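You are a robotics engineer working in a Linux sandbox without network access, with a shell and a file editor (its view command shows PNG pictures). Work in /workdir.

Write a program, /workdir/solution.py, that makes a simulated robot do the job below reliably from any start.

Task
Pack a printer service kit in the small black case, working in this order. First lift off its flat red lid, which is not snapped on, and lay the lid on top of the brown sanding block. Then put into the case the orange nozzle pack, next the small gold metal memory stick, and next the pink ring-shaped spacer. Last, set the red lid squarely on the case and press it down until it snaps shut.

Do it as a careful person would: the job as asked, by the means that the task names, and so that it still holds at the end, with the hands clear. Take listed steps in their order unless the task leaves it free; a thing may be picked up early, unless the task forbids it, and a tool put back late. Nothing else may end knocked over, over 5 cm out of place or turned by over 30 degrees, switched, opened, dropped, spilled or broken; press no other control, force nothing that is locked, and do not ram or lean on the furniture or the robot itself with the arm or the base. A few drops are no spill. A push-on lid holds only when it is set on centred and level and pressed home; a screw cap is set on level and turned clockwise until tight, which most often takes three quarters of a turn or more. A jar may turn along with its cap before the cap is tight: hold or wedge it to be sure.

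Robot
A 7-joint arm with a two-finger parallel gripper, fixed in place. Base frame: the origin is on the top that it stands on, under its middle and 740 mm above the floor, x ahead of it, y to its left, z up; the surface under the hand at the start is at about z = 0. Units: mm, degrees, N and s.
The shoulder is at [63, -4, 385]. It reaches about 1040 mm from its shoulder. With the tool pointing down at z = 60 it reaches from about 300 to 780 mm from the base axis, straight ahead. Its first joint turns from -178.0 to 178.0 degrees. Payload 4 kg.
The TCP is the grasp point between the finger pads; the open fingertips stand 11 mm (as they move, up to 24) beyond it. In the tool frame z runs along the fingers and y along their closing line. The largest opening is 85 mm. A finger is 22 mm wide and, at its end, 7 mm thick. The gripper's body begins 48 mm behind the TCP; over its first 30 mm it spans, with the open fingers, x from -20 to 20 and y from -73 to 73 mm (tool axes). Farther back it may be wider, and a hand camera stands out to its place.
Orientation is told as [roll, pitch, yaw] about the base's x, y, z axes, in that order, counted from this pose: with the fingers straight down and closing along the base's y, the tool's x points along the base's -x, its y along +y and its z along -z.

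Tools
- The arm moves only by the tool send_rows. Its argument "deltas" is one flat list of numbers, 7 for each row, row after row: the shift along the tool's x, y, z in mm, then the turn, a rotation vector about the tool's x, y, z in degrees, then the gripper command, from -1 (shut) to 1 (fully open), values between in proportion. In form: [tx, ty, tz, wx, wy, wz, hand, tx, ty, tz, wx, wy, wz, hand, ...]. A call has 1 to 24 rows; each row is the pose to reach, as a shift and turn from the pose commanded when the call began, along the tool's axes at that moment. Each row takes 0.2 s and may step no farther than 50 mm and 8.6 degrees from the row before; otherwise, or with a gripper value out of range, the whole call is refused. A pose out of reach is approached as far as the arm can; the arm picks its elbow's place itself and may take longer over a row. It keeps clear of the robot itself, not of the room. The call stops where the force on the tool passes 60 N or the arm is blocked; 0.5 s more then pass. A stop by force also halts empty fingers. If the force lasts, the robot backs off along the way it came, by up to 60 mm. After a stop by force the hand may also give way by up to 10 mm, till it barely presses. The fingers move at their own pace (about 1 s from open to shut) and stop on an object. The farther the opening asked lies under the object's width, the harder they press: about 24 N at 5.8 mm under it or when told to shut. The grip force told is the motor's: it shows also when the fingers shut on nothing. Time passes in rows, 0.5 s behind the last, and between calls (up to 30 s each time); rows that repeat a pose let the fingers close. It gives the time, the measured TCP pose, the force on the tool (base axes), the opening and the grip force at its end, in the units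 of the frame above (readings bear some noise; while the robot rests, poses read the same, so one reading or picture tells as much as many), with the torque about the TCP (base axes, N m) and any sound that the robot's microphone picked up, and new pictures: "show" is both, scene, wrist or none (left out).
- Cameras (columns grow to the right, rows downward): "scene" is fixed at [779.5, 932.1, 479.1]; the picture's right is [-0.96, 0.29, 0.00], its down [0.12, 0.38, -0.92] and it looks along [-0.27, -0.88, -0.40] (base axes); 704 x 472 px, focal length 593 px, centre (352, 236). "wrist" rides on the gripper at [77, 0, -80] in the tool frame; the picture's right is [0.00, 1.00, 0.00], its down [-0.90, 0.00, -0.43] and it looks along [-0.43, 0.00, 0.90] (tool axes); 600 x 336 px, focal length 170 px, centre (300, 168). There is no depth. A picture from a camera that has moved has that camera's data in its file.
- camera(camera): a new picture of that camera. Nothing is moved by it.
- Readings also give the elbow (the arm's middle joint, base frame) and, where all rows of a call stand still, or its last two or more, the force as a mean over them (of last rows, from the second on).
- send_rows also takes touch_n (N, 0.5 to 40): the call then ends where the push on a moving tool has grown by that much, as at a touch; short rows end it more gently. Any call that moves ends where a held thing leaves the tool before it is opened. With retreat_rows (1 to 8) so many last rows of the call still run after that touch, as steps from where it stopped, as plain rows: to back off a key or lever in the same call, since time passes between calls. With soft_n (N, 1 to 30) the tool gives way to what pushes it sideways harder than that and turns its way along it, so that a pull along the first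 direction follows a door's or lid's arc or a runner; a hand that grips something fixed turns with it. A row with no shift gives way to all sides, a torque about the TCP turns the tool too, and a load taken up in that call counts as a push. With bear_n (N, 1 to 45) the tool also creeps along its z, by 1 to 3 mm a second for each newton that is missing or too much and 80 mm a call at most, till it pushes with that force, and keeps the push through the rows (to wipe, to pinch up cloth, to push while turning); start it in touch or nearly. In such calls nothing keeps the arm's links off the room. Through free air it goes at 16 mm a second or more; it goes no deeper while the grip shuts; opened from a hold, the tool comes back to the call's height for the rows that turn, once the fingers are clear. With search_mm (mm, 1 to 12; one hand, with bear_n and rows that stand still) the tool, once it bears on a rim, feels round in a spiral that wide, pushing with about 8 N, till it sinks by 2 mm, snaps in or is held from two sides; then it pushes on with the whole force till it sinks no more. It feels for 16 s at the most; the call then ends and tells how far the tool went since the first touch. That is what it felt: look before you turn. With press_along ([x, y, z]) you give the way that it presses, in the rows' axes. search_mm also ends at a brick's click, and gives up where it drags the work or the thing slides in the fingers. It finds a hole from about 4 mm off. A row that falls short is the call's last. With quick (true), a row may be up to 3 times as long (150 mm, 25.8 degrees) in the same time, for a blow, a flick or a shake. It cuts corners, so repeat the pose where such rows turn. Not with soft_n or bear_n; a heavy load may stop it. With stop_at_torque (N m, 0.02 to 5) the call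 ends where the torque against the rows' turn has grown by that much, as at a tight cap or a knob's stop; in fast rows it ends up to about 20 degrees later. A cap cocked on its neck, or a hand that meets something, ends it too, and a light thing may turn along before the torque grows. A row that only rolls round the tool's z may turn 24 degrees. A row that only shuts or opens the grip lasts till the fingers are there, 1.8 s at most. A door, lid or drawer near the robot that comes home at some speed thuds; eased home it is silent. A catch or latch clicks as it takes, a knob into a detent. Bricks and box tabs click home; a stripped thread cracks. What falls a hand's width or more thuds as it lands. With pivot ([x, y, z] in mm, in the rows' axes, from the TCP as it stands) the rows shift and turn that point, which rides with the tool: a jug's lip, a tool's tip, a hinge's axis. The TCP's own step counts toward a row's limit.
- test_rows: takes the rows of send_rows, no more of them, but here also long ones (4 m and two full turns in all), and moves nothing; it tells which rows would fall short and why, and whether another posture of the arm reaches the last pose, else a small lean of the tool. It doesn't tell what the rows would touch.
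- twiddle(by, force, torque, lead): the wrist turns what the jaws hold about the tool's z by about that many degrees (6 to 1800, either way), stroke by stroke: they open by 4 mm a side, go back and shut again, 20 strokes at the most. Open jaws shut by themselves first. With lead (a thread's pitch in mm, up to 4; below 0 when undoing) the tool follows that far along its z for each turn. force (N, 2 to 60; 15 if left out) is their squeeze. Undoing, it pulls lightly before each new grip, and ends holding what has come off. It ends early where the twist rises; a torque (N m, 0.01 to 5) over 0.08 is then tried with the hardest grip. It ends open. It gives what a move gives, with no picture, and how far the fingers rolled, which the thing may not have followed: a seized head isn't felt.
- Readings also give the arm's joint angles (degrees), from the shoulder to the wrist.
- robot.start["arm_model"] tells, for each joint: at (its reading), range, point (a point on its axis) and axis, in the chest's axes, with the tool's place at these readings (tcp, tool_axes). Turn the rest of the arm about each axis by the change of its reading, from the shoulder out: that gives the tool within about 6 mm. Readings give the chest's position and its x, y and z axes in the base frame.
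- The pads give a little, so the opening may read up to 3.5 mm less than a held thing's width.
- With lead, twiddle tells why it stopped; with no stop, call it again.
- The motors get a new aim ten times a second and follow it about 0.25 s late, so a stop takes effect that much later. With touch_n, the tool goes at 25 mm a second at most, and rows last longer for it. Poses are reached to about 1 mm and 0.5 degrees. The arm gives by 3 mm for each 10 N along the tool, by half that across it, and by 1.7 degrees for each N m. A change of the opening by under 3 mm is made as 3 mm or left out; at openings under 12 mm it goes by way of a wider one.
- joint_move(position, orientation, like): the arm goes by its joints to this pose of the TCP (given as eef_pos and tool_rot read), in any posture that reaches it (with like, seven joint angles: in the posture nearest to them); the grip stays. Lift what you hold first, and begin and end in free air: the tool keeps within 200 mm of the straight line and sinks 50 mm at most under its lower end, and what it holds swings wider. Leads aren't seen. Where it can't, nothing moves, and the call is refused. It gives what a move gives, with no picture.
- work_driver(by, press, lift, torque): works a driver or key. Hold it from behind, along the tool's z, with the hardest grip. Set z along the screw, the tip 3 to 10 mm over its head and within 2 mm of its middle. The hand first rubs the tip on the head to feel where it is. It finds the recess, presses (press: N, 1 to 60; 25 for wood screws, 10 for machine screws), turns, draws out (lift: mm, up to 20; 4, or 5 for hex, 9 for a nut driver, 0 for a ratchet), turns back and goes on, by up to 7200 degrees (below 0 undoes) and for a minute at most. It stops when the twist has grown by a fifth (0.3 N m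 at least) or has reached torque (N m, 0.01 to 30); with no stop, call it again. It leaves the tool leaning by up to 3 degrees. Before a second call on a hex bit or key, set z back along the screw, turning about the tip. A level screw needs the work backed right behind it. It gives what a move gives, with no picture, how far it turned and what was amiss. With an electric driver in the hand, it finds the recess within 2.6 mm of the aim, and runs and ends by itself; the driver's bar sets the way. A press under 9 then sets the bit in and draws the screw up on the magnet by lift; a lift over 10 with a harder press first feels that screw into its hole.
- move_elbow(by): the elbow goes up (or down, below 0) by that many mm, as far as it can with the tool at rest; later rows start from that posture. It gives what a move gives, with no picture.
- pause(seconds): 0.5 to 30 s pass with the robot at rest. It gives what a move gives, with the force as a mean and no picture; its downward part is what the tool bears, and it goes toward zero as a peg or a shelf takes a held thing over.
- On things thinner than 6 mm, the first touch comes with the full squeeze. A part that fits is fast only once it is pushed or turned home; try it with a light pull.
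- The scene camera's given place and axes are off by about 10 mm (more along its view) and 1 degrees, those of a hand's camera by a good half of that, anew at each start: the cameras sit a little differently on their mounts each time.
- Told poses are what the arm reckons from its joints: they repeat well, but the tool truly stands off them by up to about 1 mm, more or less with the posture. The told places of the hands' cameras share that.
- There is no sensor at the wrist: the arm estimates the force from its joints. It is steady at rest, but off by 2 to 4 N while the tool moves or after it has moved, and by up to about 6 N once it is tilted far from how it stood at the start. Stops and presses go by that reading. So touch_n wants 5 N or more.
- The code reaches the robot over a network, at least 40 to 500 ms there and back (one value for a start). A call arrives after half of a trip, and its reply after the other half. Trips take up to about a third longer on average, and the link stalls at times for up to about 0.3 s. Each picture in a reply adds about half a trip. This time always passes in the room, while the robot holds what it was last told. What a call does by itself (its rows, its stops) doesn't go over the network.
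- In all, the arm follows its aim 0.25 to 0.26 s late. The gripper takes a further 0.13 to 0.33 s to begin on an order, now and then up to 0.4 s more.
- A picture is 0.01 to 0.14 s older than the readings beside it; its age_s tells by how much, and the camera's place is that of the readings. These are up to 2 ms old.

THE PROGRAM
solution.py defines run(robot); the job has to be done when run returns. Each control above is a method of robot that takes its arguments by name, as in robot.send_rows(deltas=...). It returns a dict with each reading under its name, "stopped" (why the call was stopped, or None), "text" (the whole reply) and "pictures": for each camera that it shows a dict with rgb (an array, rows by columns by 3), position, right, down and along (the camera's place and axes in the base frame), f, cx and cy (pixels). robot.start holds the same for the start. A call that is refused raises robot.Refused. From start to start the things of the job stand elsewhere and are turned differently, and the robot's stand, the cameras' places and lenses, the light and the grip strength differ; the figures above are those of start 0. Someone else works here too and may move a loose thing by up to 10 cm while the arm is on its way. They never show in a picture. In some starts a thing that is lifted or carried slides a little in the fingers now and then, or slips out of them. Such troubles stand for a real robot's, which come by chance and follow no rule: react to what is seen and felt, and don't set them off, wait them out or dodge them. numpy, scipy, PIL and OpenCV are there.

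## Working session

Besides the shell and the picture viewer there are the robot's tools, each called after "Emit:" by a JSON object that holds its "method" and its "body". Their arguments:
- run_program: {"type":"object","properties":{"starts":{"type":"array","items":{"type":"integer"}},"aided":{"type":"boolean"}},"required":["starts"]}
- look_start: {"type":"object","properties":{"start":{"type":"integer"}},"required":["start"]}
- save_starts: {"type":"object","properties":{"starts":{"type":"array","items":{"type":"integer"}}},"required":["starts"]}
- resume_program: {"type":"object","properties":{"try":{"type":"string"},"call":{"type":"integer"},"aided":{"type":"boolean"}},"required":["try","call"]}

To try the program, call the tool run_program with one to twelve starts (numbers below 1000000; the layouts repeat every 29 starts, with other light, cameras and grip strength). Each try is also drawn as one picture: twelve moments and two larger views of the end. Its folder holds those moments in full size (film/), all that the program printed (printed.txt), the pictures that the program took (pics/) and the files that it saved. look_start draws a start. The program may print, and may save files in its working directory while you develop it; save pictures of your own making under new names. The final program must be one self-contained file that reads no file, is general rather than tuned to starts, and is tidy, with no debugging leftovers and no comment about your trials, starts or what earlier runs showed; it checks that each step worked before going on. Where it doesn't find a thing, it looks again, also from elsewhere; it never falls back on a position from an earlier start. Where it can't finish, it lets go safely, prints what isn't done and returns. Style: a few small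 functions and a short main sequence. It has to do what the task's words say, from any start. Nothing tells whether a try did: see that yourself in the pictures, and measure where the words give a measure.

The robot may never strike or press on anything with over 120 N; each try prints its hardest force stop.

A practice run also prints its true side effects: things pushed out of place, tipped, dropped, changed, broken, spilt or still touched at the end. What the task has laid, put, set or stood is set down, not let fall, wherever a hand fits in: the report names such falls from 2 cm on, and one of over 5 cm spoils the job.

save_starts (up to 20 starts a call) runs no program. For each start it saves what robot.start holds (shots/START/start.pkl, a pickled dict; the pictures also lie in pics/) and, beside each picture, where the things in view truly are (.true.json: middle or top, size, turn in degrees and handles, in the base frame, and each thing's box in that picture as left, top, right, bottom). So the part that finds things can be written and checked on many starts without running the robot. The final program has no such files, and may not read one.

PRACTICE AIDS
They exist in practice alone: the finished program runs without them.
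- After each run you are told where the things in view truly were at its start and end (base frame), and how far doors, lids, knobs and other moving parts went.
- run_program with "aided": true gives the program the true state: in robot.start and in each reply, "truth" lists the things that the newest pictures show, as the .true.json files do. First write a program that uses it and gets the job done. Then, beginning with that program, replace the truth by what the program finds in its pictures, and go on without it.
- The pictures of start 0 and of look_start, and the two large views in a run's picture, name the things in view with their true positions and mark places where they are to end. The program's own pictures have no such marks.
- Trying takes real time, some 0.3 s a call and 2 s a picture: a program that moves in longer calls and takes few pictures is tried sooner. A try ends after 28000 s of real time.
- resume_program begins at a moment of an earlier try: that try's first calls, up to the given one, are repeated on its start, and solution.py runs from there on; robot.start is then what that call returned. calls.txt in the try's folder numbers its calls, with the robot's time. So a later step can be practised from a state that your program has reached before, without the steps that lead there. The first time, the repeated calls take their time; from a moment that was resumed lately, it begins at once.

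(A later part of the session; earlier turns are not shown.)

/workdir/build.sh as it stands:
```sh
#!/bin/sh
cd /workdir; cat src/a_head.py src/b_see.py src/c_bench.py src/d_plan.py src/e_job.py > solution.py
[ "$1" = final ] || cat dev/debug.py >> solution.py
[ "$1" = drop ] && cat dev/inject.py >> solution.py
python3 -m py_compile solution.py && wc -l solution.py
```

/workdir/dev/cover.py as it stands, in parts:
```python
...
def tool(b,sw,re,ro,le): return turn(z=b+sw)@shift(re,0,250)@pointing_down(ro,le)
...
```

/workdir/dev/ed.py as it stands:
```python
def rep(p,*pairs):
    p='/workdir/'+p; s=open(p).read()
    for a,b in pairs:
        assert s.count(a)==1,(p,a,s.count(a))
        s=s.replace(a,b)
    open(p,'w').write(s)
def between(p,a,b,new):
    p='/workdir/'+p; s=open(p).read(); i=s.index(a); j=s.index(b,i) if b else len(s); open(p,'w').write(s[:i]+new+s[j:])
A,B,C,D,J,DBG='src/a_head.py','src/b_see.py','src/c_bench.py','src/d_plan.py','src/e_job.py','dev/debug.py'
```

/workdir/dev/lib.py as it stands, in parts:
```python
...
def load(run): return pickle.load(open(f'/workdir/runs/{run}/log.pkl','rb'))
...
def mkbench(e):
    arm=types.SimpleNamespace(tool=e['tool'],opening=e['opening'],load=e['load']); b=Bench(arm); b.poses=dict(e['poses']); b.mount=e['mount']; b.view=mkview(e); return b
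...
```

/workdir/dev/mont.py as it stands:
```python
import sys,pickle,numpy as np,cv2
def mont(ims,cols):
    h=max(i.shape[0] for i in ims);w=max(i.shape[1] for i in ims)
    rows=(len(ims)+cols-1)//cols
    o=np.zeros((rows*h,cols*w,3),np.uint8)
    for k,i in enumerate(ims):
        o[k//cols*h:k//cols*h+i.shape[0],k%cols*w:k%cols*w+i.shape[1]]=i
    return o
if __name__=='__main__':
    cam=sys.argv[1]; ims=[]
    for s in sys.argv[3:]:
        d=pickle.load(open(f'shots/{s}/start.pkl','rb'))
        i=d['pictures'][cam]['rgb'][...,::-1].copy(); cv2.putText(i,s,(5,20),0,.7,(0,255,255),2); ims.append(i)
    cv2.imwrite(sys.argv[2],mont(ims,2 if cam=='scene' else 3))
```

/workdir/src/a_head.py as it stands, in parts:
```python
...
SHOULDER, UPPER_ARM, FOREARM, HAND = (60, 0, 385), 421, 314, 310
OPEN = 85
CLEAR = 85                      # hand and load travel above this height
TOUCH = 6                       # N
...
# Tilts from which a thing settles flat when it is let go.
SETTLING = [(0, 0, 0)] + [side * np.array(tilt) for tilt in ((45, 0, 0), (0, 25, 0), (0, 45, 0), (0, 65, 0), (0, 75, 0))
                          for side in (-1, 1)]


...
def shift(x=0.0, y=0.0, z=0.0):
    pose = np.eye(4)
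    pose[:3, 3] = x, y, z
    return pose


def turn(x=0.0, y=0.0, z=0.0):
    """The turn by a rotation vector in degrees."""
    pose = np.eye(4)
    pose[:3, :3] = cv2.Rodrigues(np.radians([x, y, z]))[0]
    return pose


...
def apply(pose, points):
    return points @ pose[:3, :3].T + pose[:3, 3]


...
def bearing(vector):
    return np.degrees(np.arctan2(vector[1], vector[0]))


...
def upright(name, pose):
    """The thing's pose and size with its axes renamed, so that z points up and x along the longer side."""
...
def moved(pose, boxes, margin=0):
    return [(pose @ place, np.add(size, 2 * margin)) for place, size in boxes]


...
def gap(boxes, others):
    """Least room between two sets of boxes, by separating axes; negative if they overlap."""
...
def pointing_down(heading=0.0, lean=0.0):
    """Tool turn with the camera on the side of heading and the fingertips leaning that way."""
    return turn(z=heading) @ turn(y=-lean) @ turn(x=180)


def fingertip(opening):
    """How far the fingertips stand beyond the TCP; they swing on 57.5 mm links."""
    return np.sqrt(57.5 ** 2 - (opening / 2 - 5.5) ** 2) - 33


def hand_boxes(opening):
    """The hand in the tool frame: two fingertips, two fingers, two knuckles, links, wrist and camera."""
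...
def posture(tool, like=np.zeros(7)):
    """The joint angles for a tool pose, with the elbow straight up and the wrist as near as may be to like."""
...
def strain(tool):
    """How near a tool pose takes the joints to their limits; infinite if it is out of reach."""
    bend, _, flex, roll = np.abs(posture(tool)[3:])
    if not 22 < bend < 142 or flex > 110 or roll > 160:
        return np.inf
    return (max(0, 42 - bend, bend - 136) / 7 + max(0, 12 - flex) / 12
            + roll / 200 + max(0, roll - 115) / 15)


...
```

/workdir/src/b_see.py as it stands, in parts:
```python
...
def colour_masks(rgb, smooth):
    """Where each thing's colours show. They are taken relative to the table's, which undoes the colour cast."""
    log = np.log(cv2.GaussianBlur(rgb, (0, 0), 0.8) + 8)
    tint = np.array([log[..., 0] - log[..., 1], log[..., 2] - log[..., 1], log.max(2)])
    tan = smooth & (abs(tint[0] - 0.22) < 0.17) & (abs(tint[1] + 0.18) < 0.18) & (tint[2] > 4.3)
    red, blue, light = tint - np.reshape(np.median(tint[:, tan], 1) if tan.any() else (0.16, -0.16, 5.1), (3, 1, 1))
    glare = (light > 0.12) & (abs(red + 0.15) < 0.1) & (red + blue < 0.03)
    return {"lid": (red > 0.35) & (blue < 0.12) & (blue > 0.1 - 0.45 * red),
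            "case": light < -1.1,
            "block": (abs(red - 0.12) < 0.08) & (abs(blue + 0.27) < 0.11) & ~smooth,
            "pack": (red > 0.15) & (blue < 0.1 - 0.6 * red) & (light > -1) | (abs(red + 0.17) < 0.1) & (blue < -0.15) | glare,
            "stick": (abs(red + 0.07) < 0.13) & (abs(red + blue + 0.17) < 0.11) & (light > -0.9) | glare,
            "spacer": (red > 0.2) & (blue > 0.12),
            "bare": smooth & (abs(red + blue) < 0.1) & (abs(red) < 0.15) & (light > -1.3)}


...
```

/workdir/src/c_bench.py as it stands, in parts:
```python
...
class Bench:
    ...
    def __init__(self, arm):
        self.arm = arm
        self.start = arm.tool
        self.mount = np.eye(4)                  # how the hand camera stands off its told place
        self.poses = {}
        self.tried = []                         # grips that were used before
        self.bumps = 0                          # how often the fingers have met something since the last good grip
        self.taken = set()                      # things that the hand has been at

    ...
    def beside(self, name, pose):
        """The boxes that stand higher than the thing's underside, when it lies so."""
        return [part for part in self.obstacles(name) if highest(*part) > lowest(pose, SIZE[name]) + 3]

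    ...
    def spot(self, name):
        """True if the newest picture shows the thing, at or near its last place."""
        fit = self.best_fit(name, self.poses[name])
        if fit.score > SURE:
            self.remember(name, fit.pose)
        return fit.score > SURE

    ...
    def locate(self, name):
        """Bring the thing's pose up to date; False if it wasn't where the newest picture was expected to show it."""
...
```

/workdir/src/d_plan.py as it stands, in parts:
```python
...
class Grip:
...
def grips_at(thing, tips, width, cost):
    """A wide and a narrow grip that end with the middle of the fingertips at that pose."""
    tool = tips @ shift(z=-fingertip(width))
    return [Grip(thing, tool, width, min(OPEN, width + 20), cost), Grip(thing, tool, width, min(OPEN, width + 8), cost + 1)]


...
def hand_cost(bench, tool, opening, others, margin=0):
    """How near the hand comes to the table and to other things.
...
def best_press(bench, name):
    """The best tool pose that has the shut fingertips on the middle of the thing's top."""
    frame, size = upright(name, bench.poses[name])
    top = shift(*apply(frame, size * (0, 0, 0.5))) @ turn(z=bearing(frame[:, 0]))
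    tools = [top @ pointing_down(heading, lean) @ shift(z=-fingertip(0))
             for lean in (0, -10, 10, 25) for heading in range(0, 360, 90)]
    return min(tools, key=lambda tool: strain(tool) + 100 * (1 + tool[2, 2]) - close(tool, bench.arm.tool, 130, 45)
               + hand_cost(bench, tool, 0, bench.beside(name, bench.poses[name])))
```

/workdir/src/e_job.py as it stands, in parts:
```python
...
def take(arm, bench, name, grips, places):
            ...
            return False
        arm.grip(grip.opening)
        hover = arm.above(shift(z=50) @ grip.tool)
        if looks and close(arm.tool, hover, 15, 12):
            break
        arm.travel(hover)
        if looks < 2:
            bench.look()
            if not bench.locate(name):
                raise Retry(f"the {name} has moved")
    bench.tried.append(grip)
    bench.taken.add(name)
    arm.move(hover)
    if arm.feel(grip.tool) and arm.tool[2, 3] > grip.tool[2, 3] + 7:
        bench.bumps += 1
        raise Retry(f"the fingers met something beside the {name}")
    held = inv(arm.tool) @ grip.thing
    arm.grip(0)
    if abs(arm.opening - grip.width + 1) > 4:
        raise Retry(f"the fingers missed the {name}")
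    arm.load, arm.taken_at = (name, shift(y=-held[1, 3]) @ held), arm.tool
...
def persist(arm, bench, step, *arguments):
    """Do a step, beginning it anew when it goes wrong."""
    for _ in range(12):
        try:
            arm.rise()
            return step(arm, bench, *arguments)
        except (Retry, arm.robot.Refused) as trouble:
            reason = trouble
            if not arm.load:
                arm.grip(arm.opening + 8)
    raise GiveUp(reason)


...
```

View /workdir/runs/032_start42/film.png

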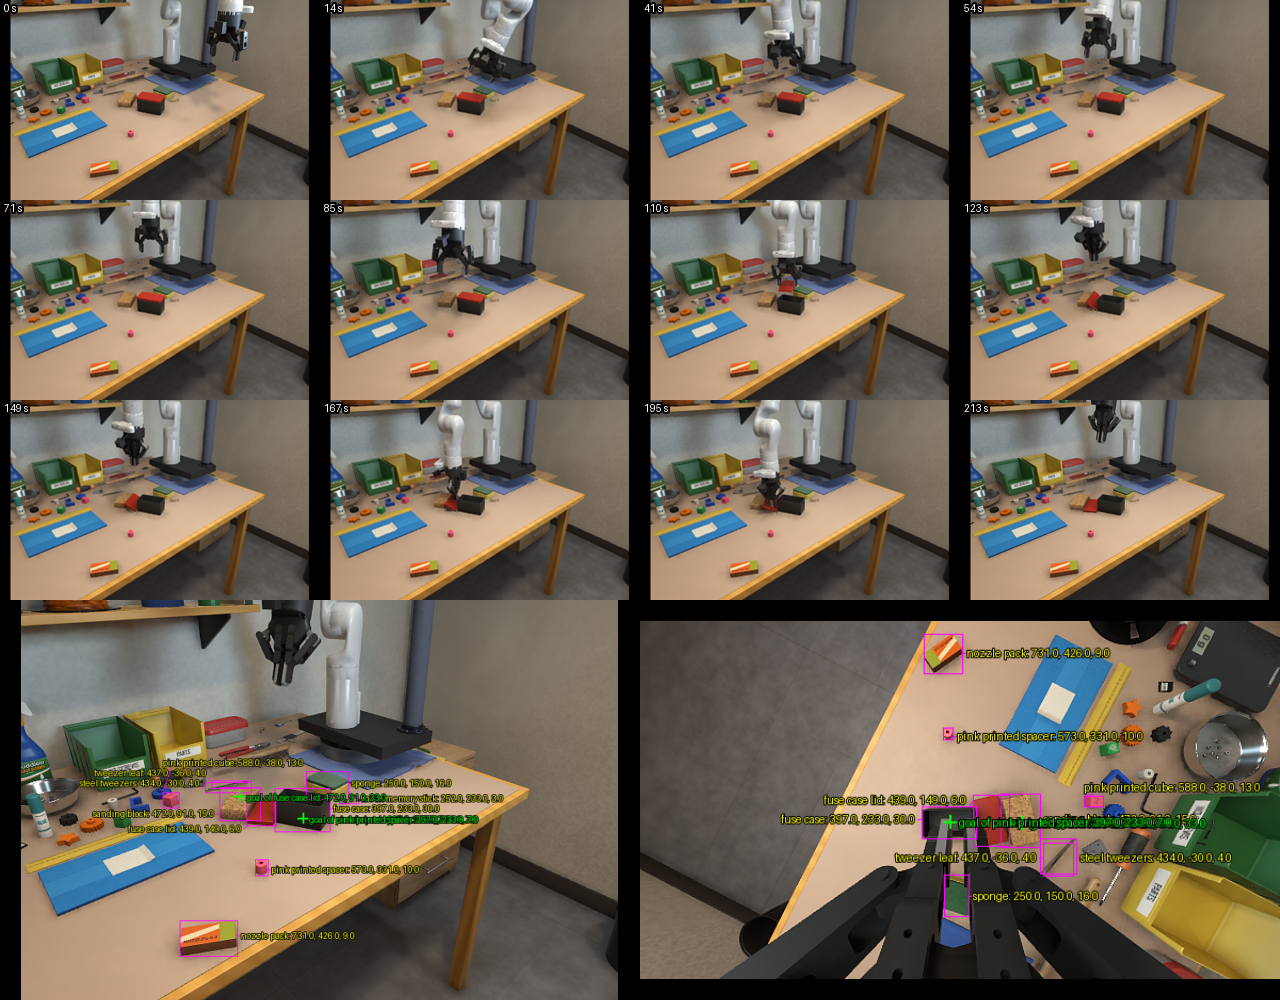

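```bash
cd /workdir && OMP_NUM_THREADS=1 python3 - <<'E'
import sys; sys.path.insert(0,'dev')
from lib import *
L=load('032_start42'); e=L[-1]; b=mkbench(e)
for n,p in b.poses.items(): print(n,p[:3,3].round(),round(bearing(p[:,0])), p[:3,2].round(2))
name='lid'
frame, size = upright(name, b.poses[name])
top = shift(*apply(frame, size * (0, 0, 0.5))) @ turn(z=bearing(frame[:, 0]))
for lean in (0,-10,10,25):
    for h in range(0,360,90):
        t=top @ pointing_down(h, lean) @ shift(z=-fingertip(0))
        bs=b.beside(name,b.poses[name])
        print(lean,h,round(strain(t),1),round(hand_cost(b,t,0,bs),1),[round(gap([x],bs)) for x in moved(t,hand_boxes(0))])
E
grep -v "joint_move\|^pic" runs/032_start40/events.txt | awk '$1>=480' | cut -c1-170 | head -90
```

```text
case [397. 232.  30.] 119 [0. 0. 1.]
block [432.  94.  15.] -138 [0. 0. 1.]
pack [732. 426.   9.] 152 [0. 0. 1.]
stick [252. 233.   3.] -24 [0. 0. 1.]
spacer [572. 330.  10.] -60 [0. 0. 1.]
lid [439. 149.   6.] -139 [0. 0. 1.]
0 0 inf inf [-2, 5, -8, 5, 21, 2, 24, 48, 44]
0 90 0.4 inf [-6, -6, -6, -6, 11, 18, 24, 48, 73]
0 180 0.1 inf [5, -2, 5, -8, 2, 21, 24, 48, 44]
0 270 0.5 inf [-6, -6, -6, -6, 18, 11, 24, 48, 44]
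-10 0 4.2 inf [-2, 5, -8, 5, 17, 4, 22, 46, 47]
-10 90 0.2 inf [-7, -7, -9, -9, 17, 17, 30, 54, 63]
-10 180 0.1 inf [5, -2, 5, -8, 0, 19, 20, 41, 38]
-10 270 0.3 inf [-6, -6, -4, -5, 9, 3, 20, 39, 25]
10 0 inf inf [-2, 5, -8, 5, 19, 0, 20, 41, 50]
10 90 1.2 inf [-6, -6, -5, -4, 3, 9, 20, 37, 64]
10 180 0.6 inf [5, -2, 5, -8, 4, 17, 22, 46, 50]
10 270 2.2 inf [-7, -7, -9, -9, 17, 17, 30, 54, 51]
25 0 inf inf [-2, 5, -8, 5, 17, -2, 9, 34, 52]
25 90 inf inf [-5, -5, -2, -2, -11, -5, 9, 15, 52]
25 180 0.2 inf [5, -2, 5, -8, 6, 9, 21, 45, 52]
25 270 3.3 inf [-7, -8, -14, -13, 9, 9, 39, 51, 63]
484 load stick [ 1.1  0.1 23.2] [1.0, 0.9, 1.6]
484 fit case 0.88 [0.4, -0.6, 0.0] moved 1
485 RETRY the stick slipped out
486 #251 send_rows [439.4, 163.3, 110.8] [23, 41, 0, 113, 1, 26, 34] w8.2/0.0 F[2.8, -3.2, 0.2] None None
495 fit stick 0.81 [1.6, 0.9, 0.0] moved 0
496 fit stick 0.7 [0.9, 0.3, 0.0] moved 1
496 confirm stick [462. 150.   3.] True pic 79
496 grip stick None
499 grip stick (np.int64(50), np.int64(70), 3.3, array([467., 146.,  25.]), 20)
502 #261 send_rows [462.8, 126.9, 250.6] [18, 16, 0, 130, 8, 10, -11] w70.0/0.1 F[3.6, -1.2, -0.1] None None
504 fit stick 0.81 [1.3, -0.7, 0.0] moved 1
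504 grip stick (np.int64(50), np.int64(70), 3.3, array([467., 145.,  25.]), 20)
506 #264 send_rows [466.9, 145.4, 103.9] [9, 50, -1, 96, -18, 50, -32] w70.0/0.1 F[1.4, -3.2, -0.8] None None
507 #265 send_rows [466.9, 145.4, 103.8] [9, 50, -1, 96, -18, 50, -32] w70.0/0.2 F[1.2, -2.0, 0.9] None None
511 #266 send_rows [466.9, 144.4, 25.3] [8, 60, -2, 95, -19, 42, -29] w70.0/0.1 F[-0.2, -2.1, -1.0] None None
513 #267 send_rows [469.3, 143.6, 28.5] [8, 59, -2, 94, -19, 43, -30] w0.0/35.2 F[1.0, -2.7, 0.4] stopped in row 2: the held thing left the tool; the commanded pose is no
513 RETRY the fingers missed the stick
515 #268 send_rows [469.3, 143.6, 28.5] [8, 59, -2, 94, -19, 43, -30] w8.2/0.1 F[0.9, -2.6, 0.1] None None
517 #269 send_rows [469.2, 143.6, 112.1] [9, 50, -1, 95, -18, 51, -32] w8.2/0.1 F[1.3, -3.0, 0.1] None None
517 grip stick None
520 grip stick (np.int64(50), np.int64(58), 4.3, array([467., 145.,  25.]), 20)
522 #272 send_rows [462.8, 126.8, 250.1] [18, 16, -1, 130, 8, 10, -10] w57.5/0.0 F[2.2, -1.2, -1.4] None None
525 fit stick 0.87 [1.4, -0.7, 0.0] moved 14
525 grip stick None
525 LAID stick False [468. 145. 107.] [  9.  50.  -0.  95. -18.  51. -32.]
528 #275 send_rows [467.7, 144.9, 107.2] [9, 50, 0, 95, -18, 51, -32] w0.0/35.2 F[0.9, -3.6, 0.8] None None
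529 #276 send_rows [467.5, 144.8, 111.2] [9, 49, 0, 95, -18, 51, -32] w0.0/35.2 F[0.7, -3.3, -1.0] None None
538 #278 send_rows [459.1, 162.3, 45.5] [23, 51, 2, 110, -4, 20, -123] w0.0/35.0 F[1.7, -1.6, -0.2] stopped in row 18: the force on the tool changed by as much as was ask
539 #279 send_rows [459.1, 162.6, 45.2] [23, 51, 2, 110, -4, 20, -123] w0.0/34.6 F[2.2, -2.7, 0.1] stopped in row 3: the force on the tool changed by as much as was asked
539 RETRY the stick wasn't felt where it was seen
541 #280 send_rows [459.0, 162.7, 45.5] [23, 51, 2, 110, -4, 20, -123] w8.2/0.0 F[1.3, -2.4, 0.6] None None
542 #281 send_rows [459.2, 161.8, 109.0] [24, 42, 3, 110, -4, 28, -122] w8.2/0.0 F[2.0, -1.8, -0.3] None None
551 fit stick 0.78 [0.8, 0.5, 0.0] moved 1
553 fit stick 0.8 [0.9, -0.6, 0.0] moved 1
553 confirm stick [458. 162.   3.] True pic 86
553 grip stick None
555 grip stick None
555 LAID stick False [462. 129. 250.] [ 20.  16.   1. 130.   4.  10.  -7.]
557 #289 send_rows [462.7, 129.0, 249.9] [20, 16, 2, 130, 4, 10, -7] w0.0/35.3 F[2.5, -0.7, 0.0] None None
568 #291 send_rows [459.9, 162.4, 42.0] [23, 51, 2, 109, -4, 20, -123] w0.0/35.0 F[1.6, -1.9, 0.7] stopped in row 20: the force on the tool changed by as much as was aske
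569 #292 send_rows [459.8, 162.8, 42.0] [23, 51, 2, 109, -5, 20, -123] w0.0/35.3 F[1.4, -1.3, 0.8] stopped in row 3: the force on the tool changed by as much as was asked
569 RETRY the stick wasn't felt where it was seen
571 #293 send_rows [458.4, 163.0, 42.5] [23, 51, 2, 110, -5, 20, -123] w8.2/0.1 F[1.4, -1.2, 1.5] None None
572 #294 send_rows [458.9, 163.0, 109.4] [24, 42, 3, 110, -5, 28, -123] w8.2/0.0 F[1.7, -2.7, -0.9] None None
581 fit stick 0.8 [1.2, 0.2, 0.0] moved 2
583 fit stick 0.74 [0.8, -0.5, 0.0] moved 1
583 confirm stick [458. 162.   3.] True pic 90
583 grip stick None
586 grip stick None
586 LAID stick False [462. 129. 251.] [ 19.  16.   1. 130.   6.  10.  -8.]
588 #302 send_rows [462.1, 128.9, 249.9] [19, 16, 1, 130, 6, 10, -8] w0.0/35.6 F[1.9, -2.4, 0.9] None None
599 #304 send_rows [458.8, 162.3, 39.6] [23, 52, 1, 110, -4, 19, -124] w0.0/35.0 F[1.8, -0.8, 1.4] stopped in row 19: the force on the tool changed by as much as was aske
600 #305 send_rows [459.1, 162.5, 39.6] [23, 52, 2, 110, -4, 19, -124] w0.0/35.2 F[1.3, -0.2, 0.7] stopped in row 2: the force on the tool changed by as much as was asked
600 RETRY the stick wasn't felt where it was seen
601 #306 send_rows [459.2, 162.5, 39.9] [23, 52, 2, 110, -4, 19, -124] w8.2/0.1 F[1.5, 0.0, 0.6] None None
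603 #307 send_rows [458.5, 162.1, 109.2] [24, 42, 3, 110, -4, 28, -123] w8.2/0.0 F[1.5, -0.9, 0.6] None None
611 fit stick 0.84 [1.5, 0.3, 0.0] moved 2
613 fit stick 0.79 [0.7, -0.7, 0.0] moved 1
613 confirm stick [458. 163.   3.] True pic 94
613 grip stick None
615 grip stick None
615 LAID stick False [462. 129. 250.] [ 19.  16.   1. 130.   7.   9.  -9.]
617 #315 send_rows [461.8, 128.6, 250.3] [19, 16, 1, 130, 7, 10, -9] w0.0/35.6 F[1.8, -1.7, -0.6] None None
628 #317 send_rows [458.8, 161.9, 38.4] [24, 52, 2, 110, -4, 19, -124] w0.0/34.9 F[0.4, -1.2, 0.7] stopped in row 20: the force on the tool changed by as much as was aske
630 #318 send_rows [458.9, 161.8, 29.7] [24, 53, 2, 110, -4, 18, -123] w0.0/35.2 F[1.8, -1.3, 1.6] stopped in row 4: the force on the tool changed by as much as was asked
633 #319 send_rows [493.1, 133.2, 28.2] [18, 54, 2, 105, -4, 21, -119] w0.0/35.5 F[1.6, -1.5, 0.2] None None
636 #320 send_rows [493.0, 133.5, 169.4] [19, 37, 3, 104, -3, 40, -120] w0.0/35.3 F[2.8, -1.6, 0.0] None None
636 DRAGGED stick
636 RETRY the stick had to be moved first
637 #321 send_rows [493.2, 133.6, 169.1] [19, 37, 3, 103, -3, 40, -120] w8.2/0.1 F[2.8, -1.8, 0.1] None None
645 fit stick 0.76 [1.1, 0.2, 0.0] moved 1
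647 fit stick 0.78 [0.7, -0.4, 0.0] moved 1
647 confirm stick [480. 146.   3.] True pic 98
647 grip stick None
649 grip stick (np.int64(50), np.int64(70), 2.0, array([480., 147.,  22.]), 0)
652 #329 send_rows [463.3, 125.3, 250.2] [18, 16, 0, 130, 5, 10, -7] w70.7/0.0 F[1.1, -1.1, -0.6] None None
654 fit stick 0.75 [0.1, 0.0, 0.0] moved 1
654 grip stick (np.int64(50), np.int64(70), 2.0, array([479., 147.,  22.]), 0)
655 #332 send_rows [479.5, 146.9, 101.1] [19, 44, 0, 107, 0, 29, -35] w70.7/0.0 F[0.9, -0.8, 0.5] None None
656 #333 send_rows [479.5, 146.9, 101.0] [19, 44, 0, 107, 0, 29, -35] w70.7/0.1 F[0.9, -0.9, 0.5] None None
661 #334 send_rows [478.9, 146.7, 22.3] [19, 54, 0, 107, -1, 19, -34] w70.7/0.0 F[1.5, -2.1, 1.3] None None
663 #335 send_rows [479.0, 146.6, 22.5] [19, 54, 0, 107, -1, 19, -34] w50.0/42.1 F[1.5, -2.0, 1.7] None None
665 #336 send_rows [478.2, 147.1, 117.0] [19, 42, 0, 107, -1, 31, -34] w50.0/42.6 F[1.6, -2.1, -0.7] None None
668 #338 send_rows [485.3, 317.4, 107.1] [36, 50, -1, 88, 1, 42, -4] w50.0/42.5 F[1.3, -0.8, 0.2] None None
673 #339 send_rows [485.9, 317.6, 22.6] [36, 60, -1, 88, 1, 32, -4] w50.0/42.5 F[0.2, -1.5, 1.1] stopped in row 23: the force on the tool changed by as much as was asked;
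675 #340 send_rows [485.8, 317.5, 22.6] [36, 60, -1, 88, 1, 32, -4] w56.4/0.0 F[0.1, -1.6, 0.2] None None
676 #341 send_rows [485.9, 317.0, 42.8] [36, 57, -1, 88, 1, 34, -4] w56.8/0.0 F[1.1, -2.2, 0.0] None None
678 #342 send_rows [485.2, 317.0, 103.9] [36, 51, -1, 89, 1, 41, -4] w56.4/0.0 F[1.1, -1.7, 0.7] None None
678 LAID stick True [485. 317. 104.] [36. 51. -1. 89.  1. 41. -4.]
678 RETRY the stick had to be moved first
```

```bash
cd /workdir && awk '$1>=400 && $1<=487' runs/032_start40/events.txt | cut -c1-200; grep -c "slipped out" runs/0{23,24,25,26,27,28,29}_*/events.txt | grep -v ":0"
```

```text
403 #211 send_rows [476.9, 160.8, 22.0] [21, 55, 0, 106, -1, 19, -36] w70.0/0.1 F[0.8, -2.3, 0.5] None None
406 #212 send_rows [476.5, 161.0, 21.9] [21, 55, 0, 106, -1, 20, -36] w49.6/43.0 F[2.0, -1.9, 0.7] None None
408 #213 send_rows [477.0, 160.4, 117.9] [21, 42, 1, 106, -1, 32, -36] w49.6/42.8 F[1.9, -1.4, -0.2] None None
410 #214 joint_move [484.0, 320.0, 106.7] [37, 50, 0, 88, 1, 41, -4] w49.6/43.4 F[0.9, -1.9, 1.3] None None
411 #215 send_rows [484.0, 320.0, 106.7] [37, 50, 0, 88, 1, 41, -4] w49.6/43.2 F[1.0, -1.9, 1.1] None None
416 #216 send_rows [484.8, 320.4, 21.7] [36, 60, -1, 88, 0, 32, -4] w49.6/42.6 F[-0.1, -1.0, 2.0] stopped in row 23: the force on the tool changed by as much as was asked; the commanded pose now lies 
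417 #217 send_rows [484.8, 320.4, 21.6] [36, 60, -1, 88, 0, 32, -4] w55.8/0.0 F[0.1, -0.6, 1.1] None None
419 #218 send_rows [484.7, 320.1, 41.9] [36, 57, -1, 88, 0, 34, -4] w55.8/0.1 F[0.7, -1.0, 0.1] None None
420 #219 send_rows [484.9, 320.6, 105.2] [36, 51, -1, 88, 1, 41, -4] w55.8/0.0 F[2.0, -1.8, 0.0] None None
420 LAID stick True [485. 321. 105.] [36. 51. -1. 88.  1. 41. -4.]
420 RETRY the stick had to be moved first
422 #220 send_rows [485.2, 320.8, 105.4] [36, 51, -1, 88, 1, 41, -4] w63.6/0.0 F[1.9, -1.9, 0.2] None None
424 #222 joint_move [487.0, 259.6, 225.4] [22, 34, -1, 99, -20, 44, 25] w63.6/0.1 F[1.8, -2.1, -1.0] None None
424 fit stick 0.66 [0.8, 0.4, 0.0] moved 1
427 #224 joint_move [486.3, 289.1, 118.5] [26, 46, 0, 100, -28, 31, 32] w63.6/0.0 F[1.3, -2.7, 1.2] None None
427 fit stick 0.76 [0.8, -0.4, 0.0] moved 1
427 confirm stick [485. 320.   3.] True pic 69
427 grip stick (np.int64(16), np.int64(36), 0.0, array([485., 320.,  25.]), 0)
431 #226 send_rows [486.4, 289.1, 118.6] [26, 46, 0, 100, -28, 31, 32] w36.4/0.0 F[1.3, -2.5, 1.2] None None
434 #227 joint_move [484.8, 319.5, 107.8] [36, 50, -2, 88, 2, 41, 85] w36.4/0.1 F[2.0, -0.8, 0.3] None None
434 fit stick 0.66 [0.9, 0.4, 0.0] moved 1
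434 grip stick (np.int64(16), np.int64(36), 0.0, array([485., 320.,  25.]), 0)
436 #229 send_rows [484.8, 319.3, 107.9] [36, 50, -2, 88, 2, 41, 85] w36.4/0.1 F[1.9, -0.8, 0.3] None None
437 #230 send_rows [484.8, 320.4, 107.9] [36, 51, -2, 88, 2, 42, 85] w36.4/0.1 F[1.7, -1.3, 0.0] None None
442 #231 send_rows [484.9, 320.4, 25.5] [36, 59, -2, 88, 3, 33, 84] w36.4/0.1 F[2.1, -0.7, 0.5] None None
444 #232 send_rows [484.9, 320.5, 25.7] [36, 59, -2, 88, 3, 33, 84] w16.0/43.7 F[2.3, -0.7, 0.7] None None
446 #233 send_rows [485.0, 320.0, 120.6] [36, 49, -2, 88, 2, 43, 85] w0.0/33.1 F[0.9, -1.9, 1.1] stopped in row 7: the held thing left the tool; the commanded pose is now the measured one None
446 RETRY the stick slipped out
447 #234 send_rows [485.2, 320.2, 120.6] [36, 49, -2, 88, 2, 43, 85] w8.2/0.1 F[1.0, -2.0, 1.2] None None
451 #236 joint_move [489.1, 259.9, 225.1] [22, 34, 0, 98, -21, 44, 26] w8.2/0.0 F[1.8, -2.2, 0.2] None None
451 fit stick 0.65 [1.4, 0.8, 0.0] moved 1
454 #238 joint_move [488.2, 288.8, 118.5] [26, 46, 0, 100, -29, 30, 32] w8.2/0.0 F[1.5, -2.8, -0.4] None None
454 fit stick 0.74 [1.1, -0.3, 0.0] moved 1
454 confirm stick [487. 320.   3.] True pic 73
454 grip stick (np.int64(16), np.int64(36), 0.0, array([487., 320.,  25.]), 0)
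458 #240 send_rows [488.1, 288.7, 118.8] [26, 46, 0, 101, -29, 30, 32] w36.0/0.1 F[1.4, -2.9, -0.2] None None
465 #241 joint_move [487.1, 319.7, 107.9] [38, 50, 2, 88, -2, 42, -92] w36.0/0.0 F[0.9, -1.1, 0.6] None None
465 fit stick 0.75 [0.4, -0.1, 0.0] moved 1
465 grip stick (np.int64(16), np.int64(36), 0.0, array([486., 320.,  25.]), 0)
466 #243 send_rows [487.0, 319.9, 107.9] [38, 50, 2, 88, -2, 42, -92] w36.0/0.1 F[0.9, -1.0, 0.5] None None
467 #244 send_rows [487.0, 319.9, 107.9] [38, 50, 2, 88, -2, 42, -91] w36.0/0.0 F[0.7, -1.1, -0.1] None None
472 #245 send_rows [485.7, 319.7, 25.7] [38, 59, 1, 88, -2, 33, -92] w36.0/0.1 F[2.1, -0.7, 0.3] None None
474 #246 send_rows [485.7, 319.7, 25.6] [38, 59, 1, 88, -2, 33, -92] w16.0/43.8 F[2.1, -0.9, 0.4] None None
476 #247 send_rows [485.2, 319.8, 121.0] [38, 49, 2, 88, -2, 43, -92] w16.0/42.9 F[0.6, -1.5, -0.8] None None
484 #248 joint_move [504.3, 121.0, 110.8] [14, 44, -1, 104, 1, 32, 42] w16.0/43.8 F[2.0, -0.6, -0.5] None None
484 load stick [ 1.1  0.1 23.2] [1.0, 0.9, 1.6]
484 fit case 0.88 [0.4, -0.6, 0.0] moved 1
485 #250 joint_move [439.1, 163.4, 110.7] [23, 41, 0, 113, 1, 26, 34] w0.0/35.4 F[3.0, -2.2, -0.2] the held thing left the tool; the commanded pose is now the measured one None
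485 RETRY the stick slipped out
486 #251 send_rows [439.4, 163.3, 110.8] [23, 41, 0, 113, 1, 26, 34] w8.2/0.0 F[2.8, -3.2, 0.2] None None
runs/023_start72/events.txt:1
runs/024_start13/events.txt:1
runs/024_start22/events.txt:5
runs/024_start26/events.txt:5
runs/024_start28/events.txt:3
runs/024_start4/events.txt:3
runs/024_start5/events.txt:4
runs/024_start7/events.txt:5
runs/024_start9/events.txt:5
runs/025_start0/events.txt:3
runs/025_start10/events.txt:2
runs/025_start13/events.txt:5
runs/025_start2/events.txt:5
runs/025_start28/events.txt:4
runs/025_start3/events.txt:5
runs/025_start4/events.txt:5
runs/025_start8/events.txt:5
runs/026_start91/events.txt:2
runs/028_start118/events.txt:1
```

```bash
cd /workdir/dev && python3 - <<'E'
from ed import *
rep(A,
('''OPEN = 85
CLEAR''','''LEFTMOST = 55                   # searches begin no farther left, where the robot's post is in the elbow's way
OPEN = 85
CLEAR'''),
('''    """How near a tool pose takes the joints to their limits; infinite if it is out of reach."""
    bend, _, flex, roll = np.abs(posture(tool)[3:])
''','''    """How near a tool pose takes the joints to their limits and the post; infinite if it is out of reach."""
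    joints = posture(tool)
    bend, _, flex, roll = np.abs(joints[3:])
'''),
('''    return (max(0, 42 - bend, bend - 136) / 7 + max(0, 12 - flex) / 12
''','''    return (max(0, joints[0] - 88) / 4 + max(0, 42 - bend, bend - 136) / 7 + max(0, 12 - flex) / 12
'''),
('''SETTLING = [(0, 0, 0)] + [side * np.array(tilt) for tilt in ((45, 0, 0), (0, 25, 0), (0, 45, 0), (0, 65, 0), (0, 75, 0))
                          for side in (-1, 1)]
''','''SETTLING = [(0, 0, 0), (45, 0, 0), (-45, 0, 0)] + [(0, side * tilt, 0) for tilt in (25, 45, 65, 75) for side in (-1, 1)]
'''))
rep(C,
('''        self.start = arm.tool
''','''        self.start = turn(z=min(0, LEFTMOST - bearing(arm.tool[:, 3]))) @ arm.tool
'''))
rep(D,
('''               + hand_cost(bench, tool, 0, bench.beside(name, bench.poses[name])))''',
'''               + min(100, hand_cost(bench, tool, 0, bench.beside(name, bench.poses[name]))))'''))
rep(J,
('''            bench.locate(name)
        if name != "lid" and in_place''','''            bench.locate(name)
            for other in ("case", "block"):     # it may have pushed them as it fell or was dragged
                if norm((bench.poses[other] - bench.poses[name])[:2, 3]) < 130:
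                    bench.spot(other)
        if name != "lid" and in_place'''),
('for _ in range(12):','for _ in range(20):'))
E
cd .. && ./build.sh && awk 'length>122{print FILENAME": "FNR": "length}' src/*.py
```

```text
1184 solution.py
src/b_see.py: 75: 126
src/d_plan.py: 17: 124
```

```bash
cd /workdir/dev && python3 - <<'E'
from ed import *
rep(B,('''            "pack": (red > 0.15) & (blue < 0.1 - 0.6 * red) & (light > -1) | (abs(red + 0.17) < 0.1) & (blue < -0.15) | glare,
''','''            "pack": orange | green | glare,
'''),
('''    return {"lid": (red > 0.35)''','''    orange = (red > 0.15) & (blue < 0.1 - 0.6 * red) & (light > -1)
    green = (abs(red + 0.17) < 0.1) & (blue < -0.15)
    return {"lid": (red > 0.35)'''))
rep(D,('''    return [Grip(thing, tool, width, min(OPEN, width + 20), cost), Grip(thing, tool, width, min(OPEN, width + 8), cost + 1)]
''','''    return [Grip(thing, tool, width, min(OPEN, width + spare), cost + extra) for spare, extra in ((20, 0), (8, 1))]
'''))
E
cd .. && ./build.sh && awk 'length>120{print FILENAME": "FNR": "length}' src/*.py
```

```text
1186 solution.py
src/c_bench.py: 71: 122
```

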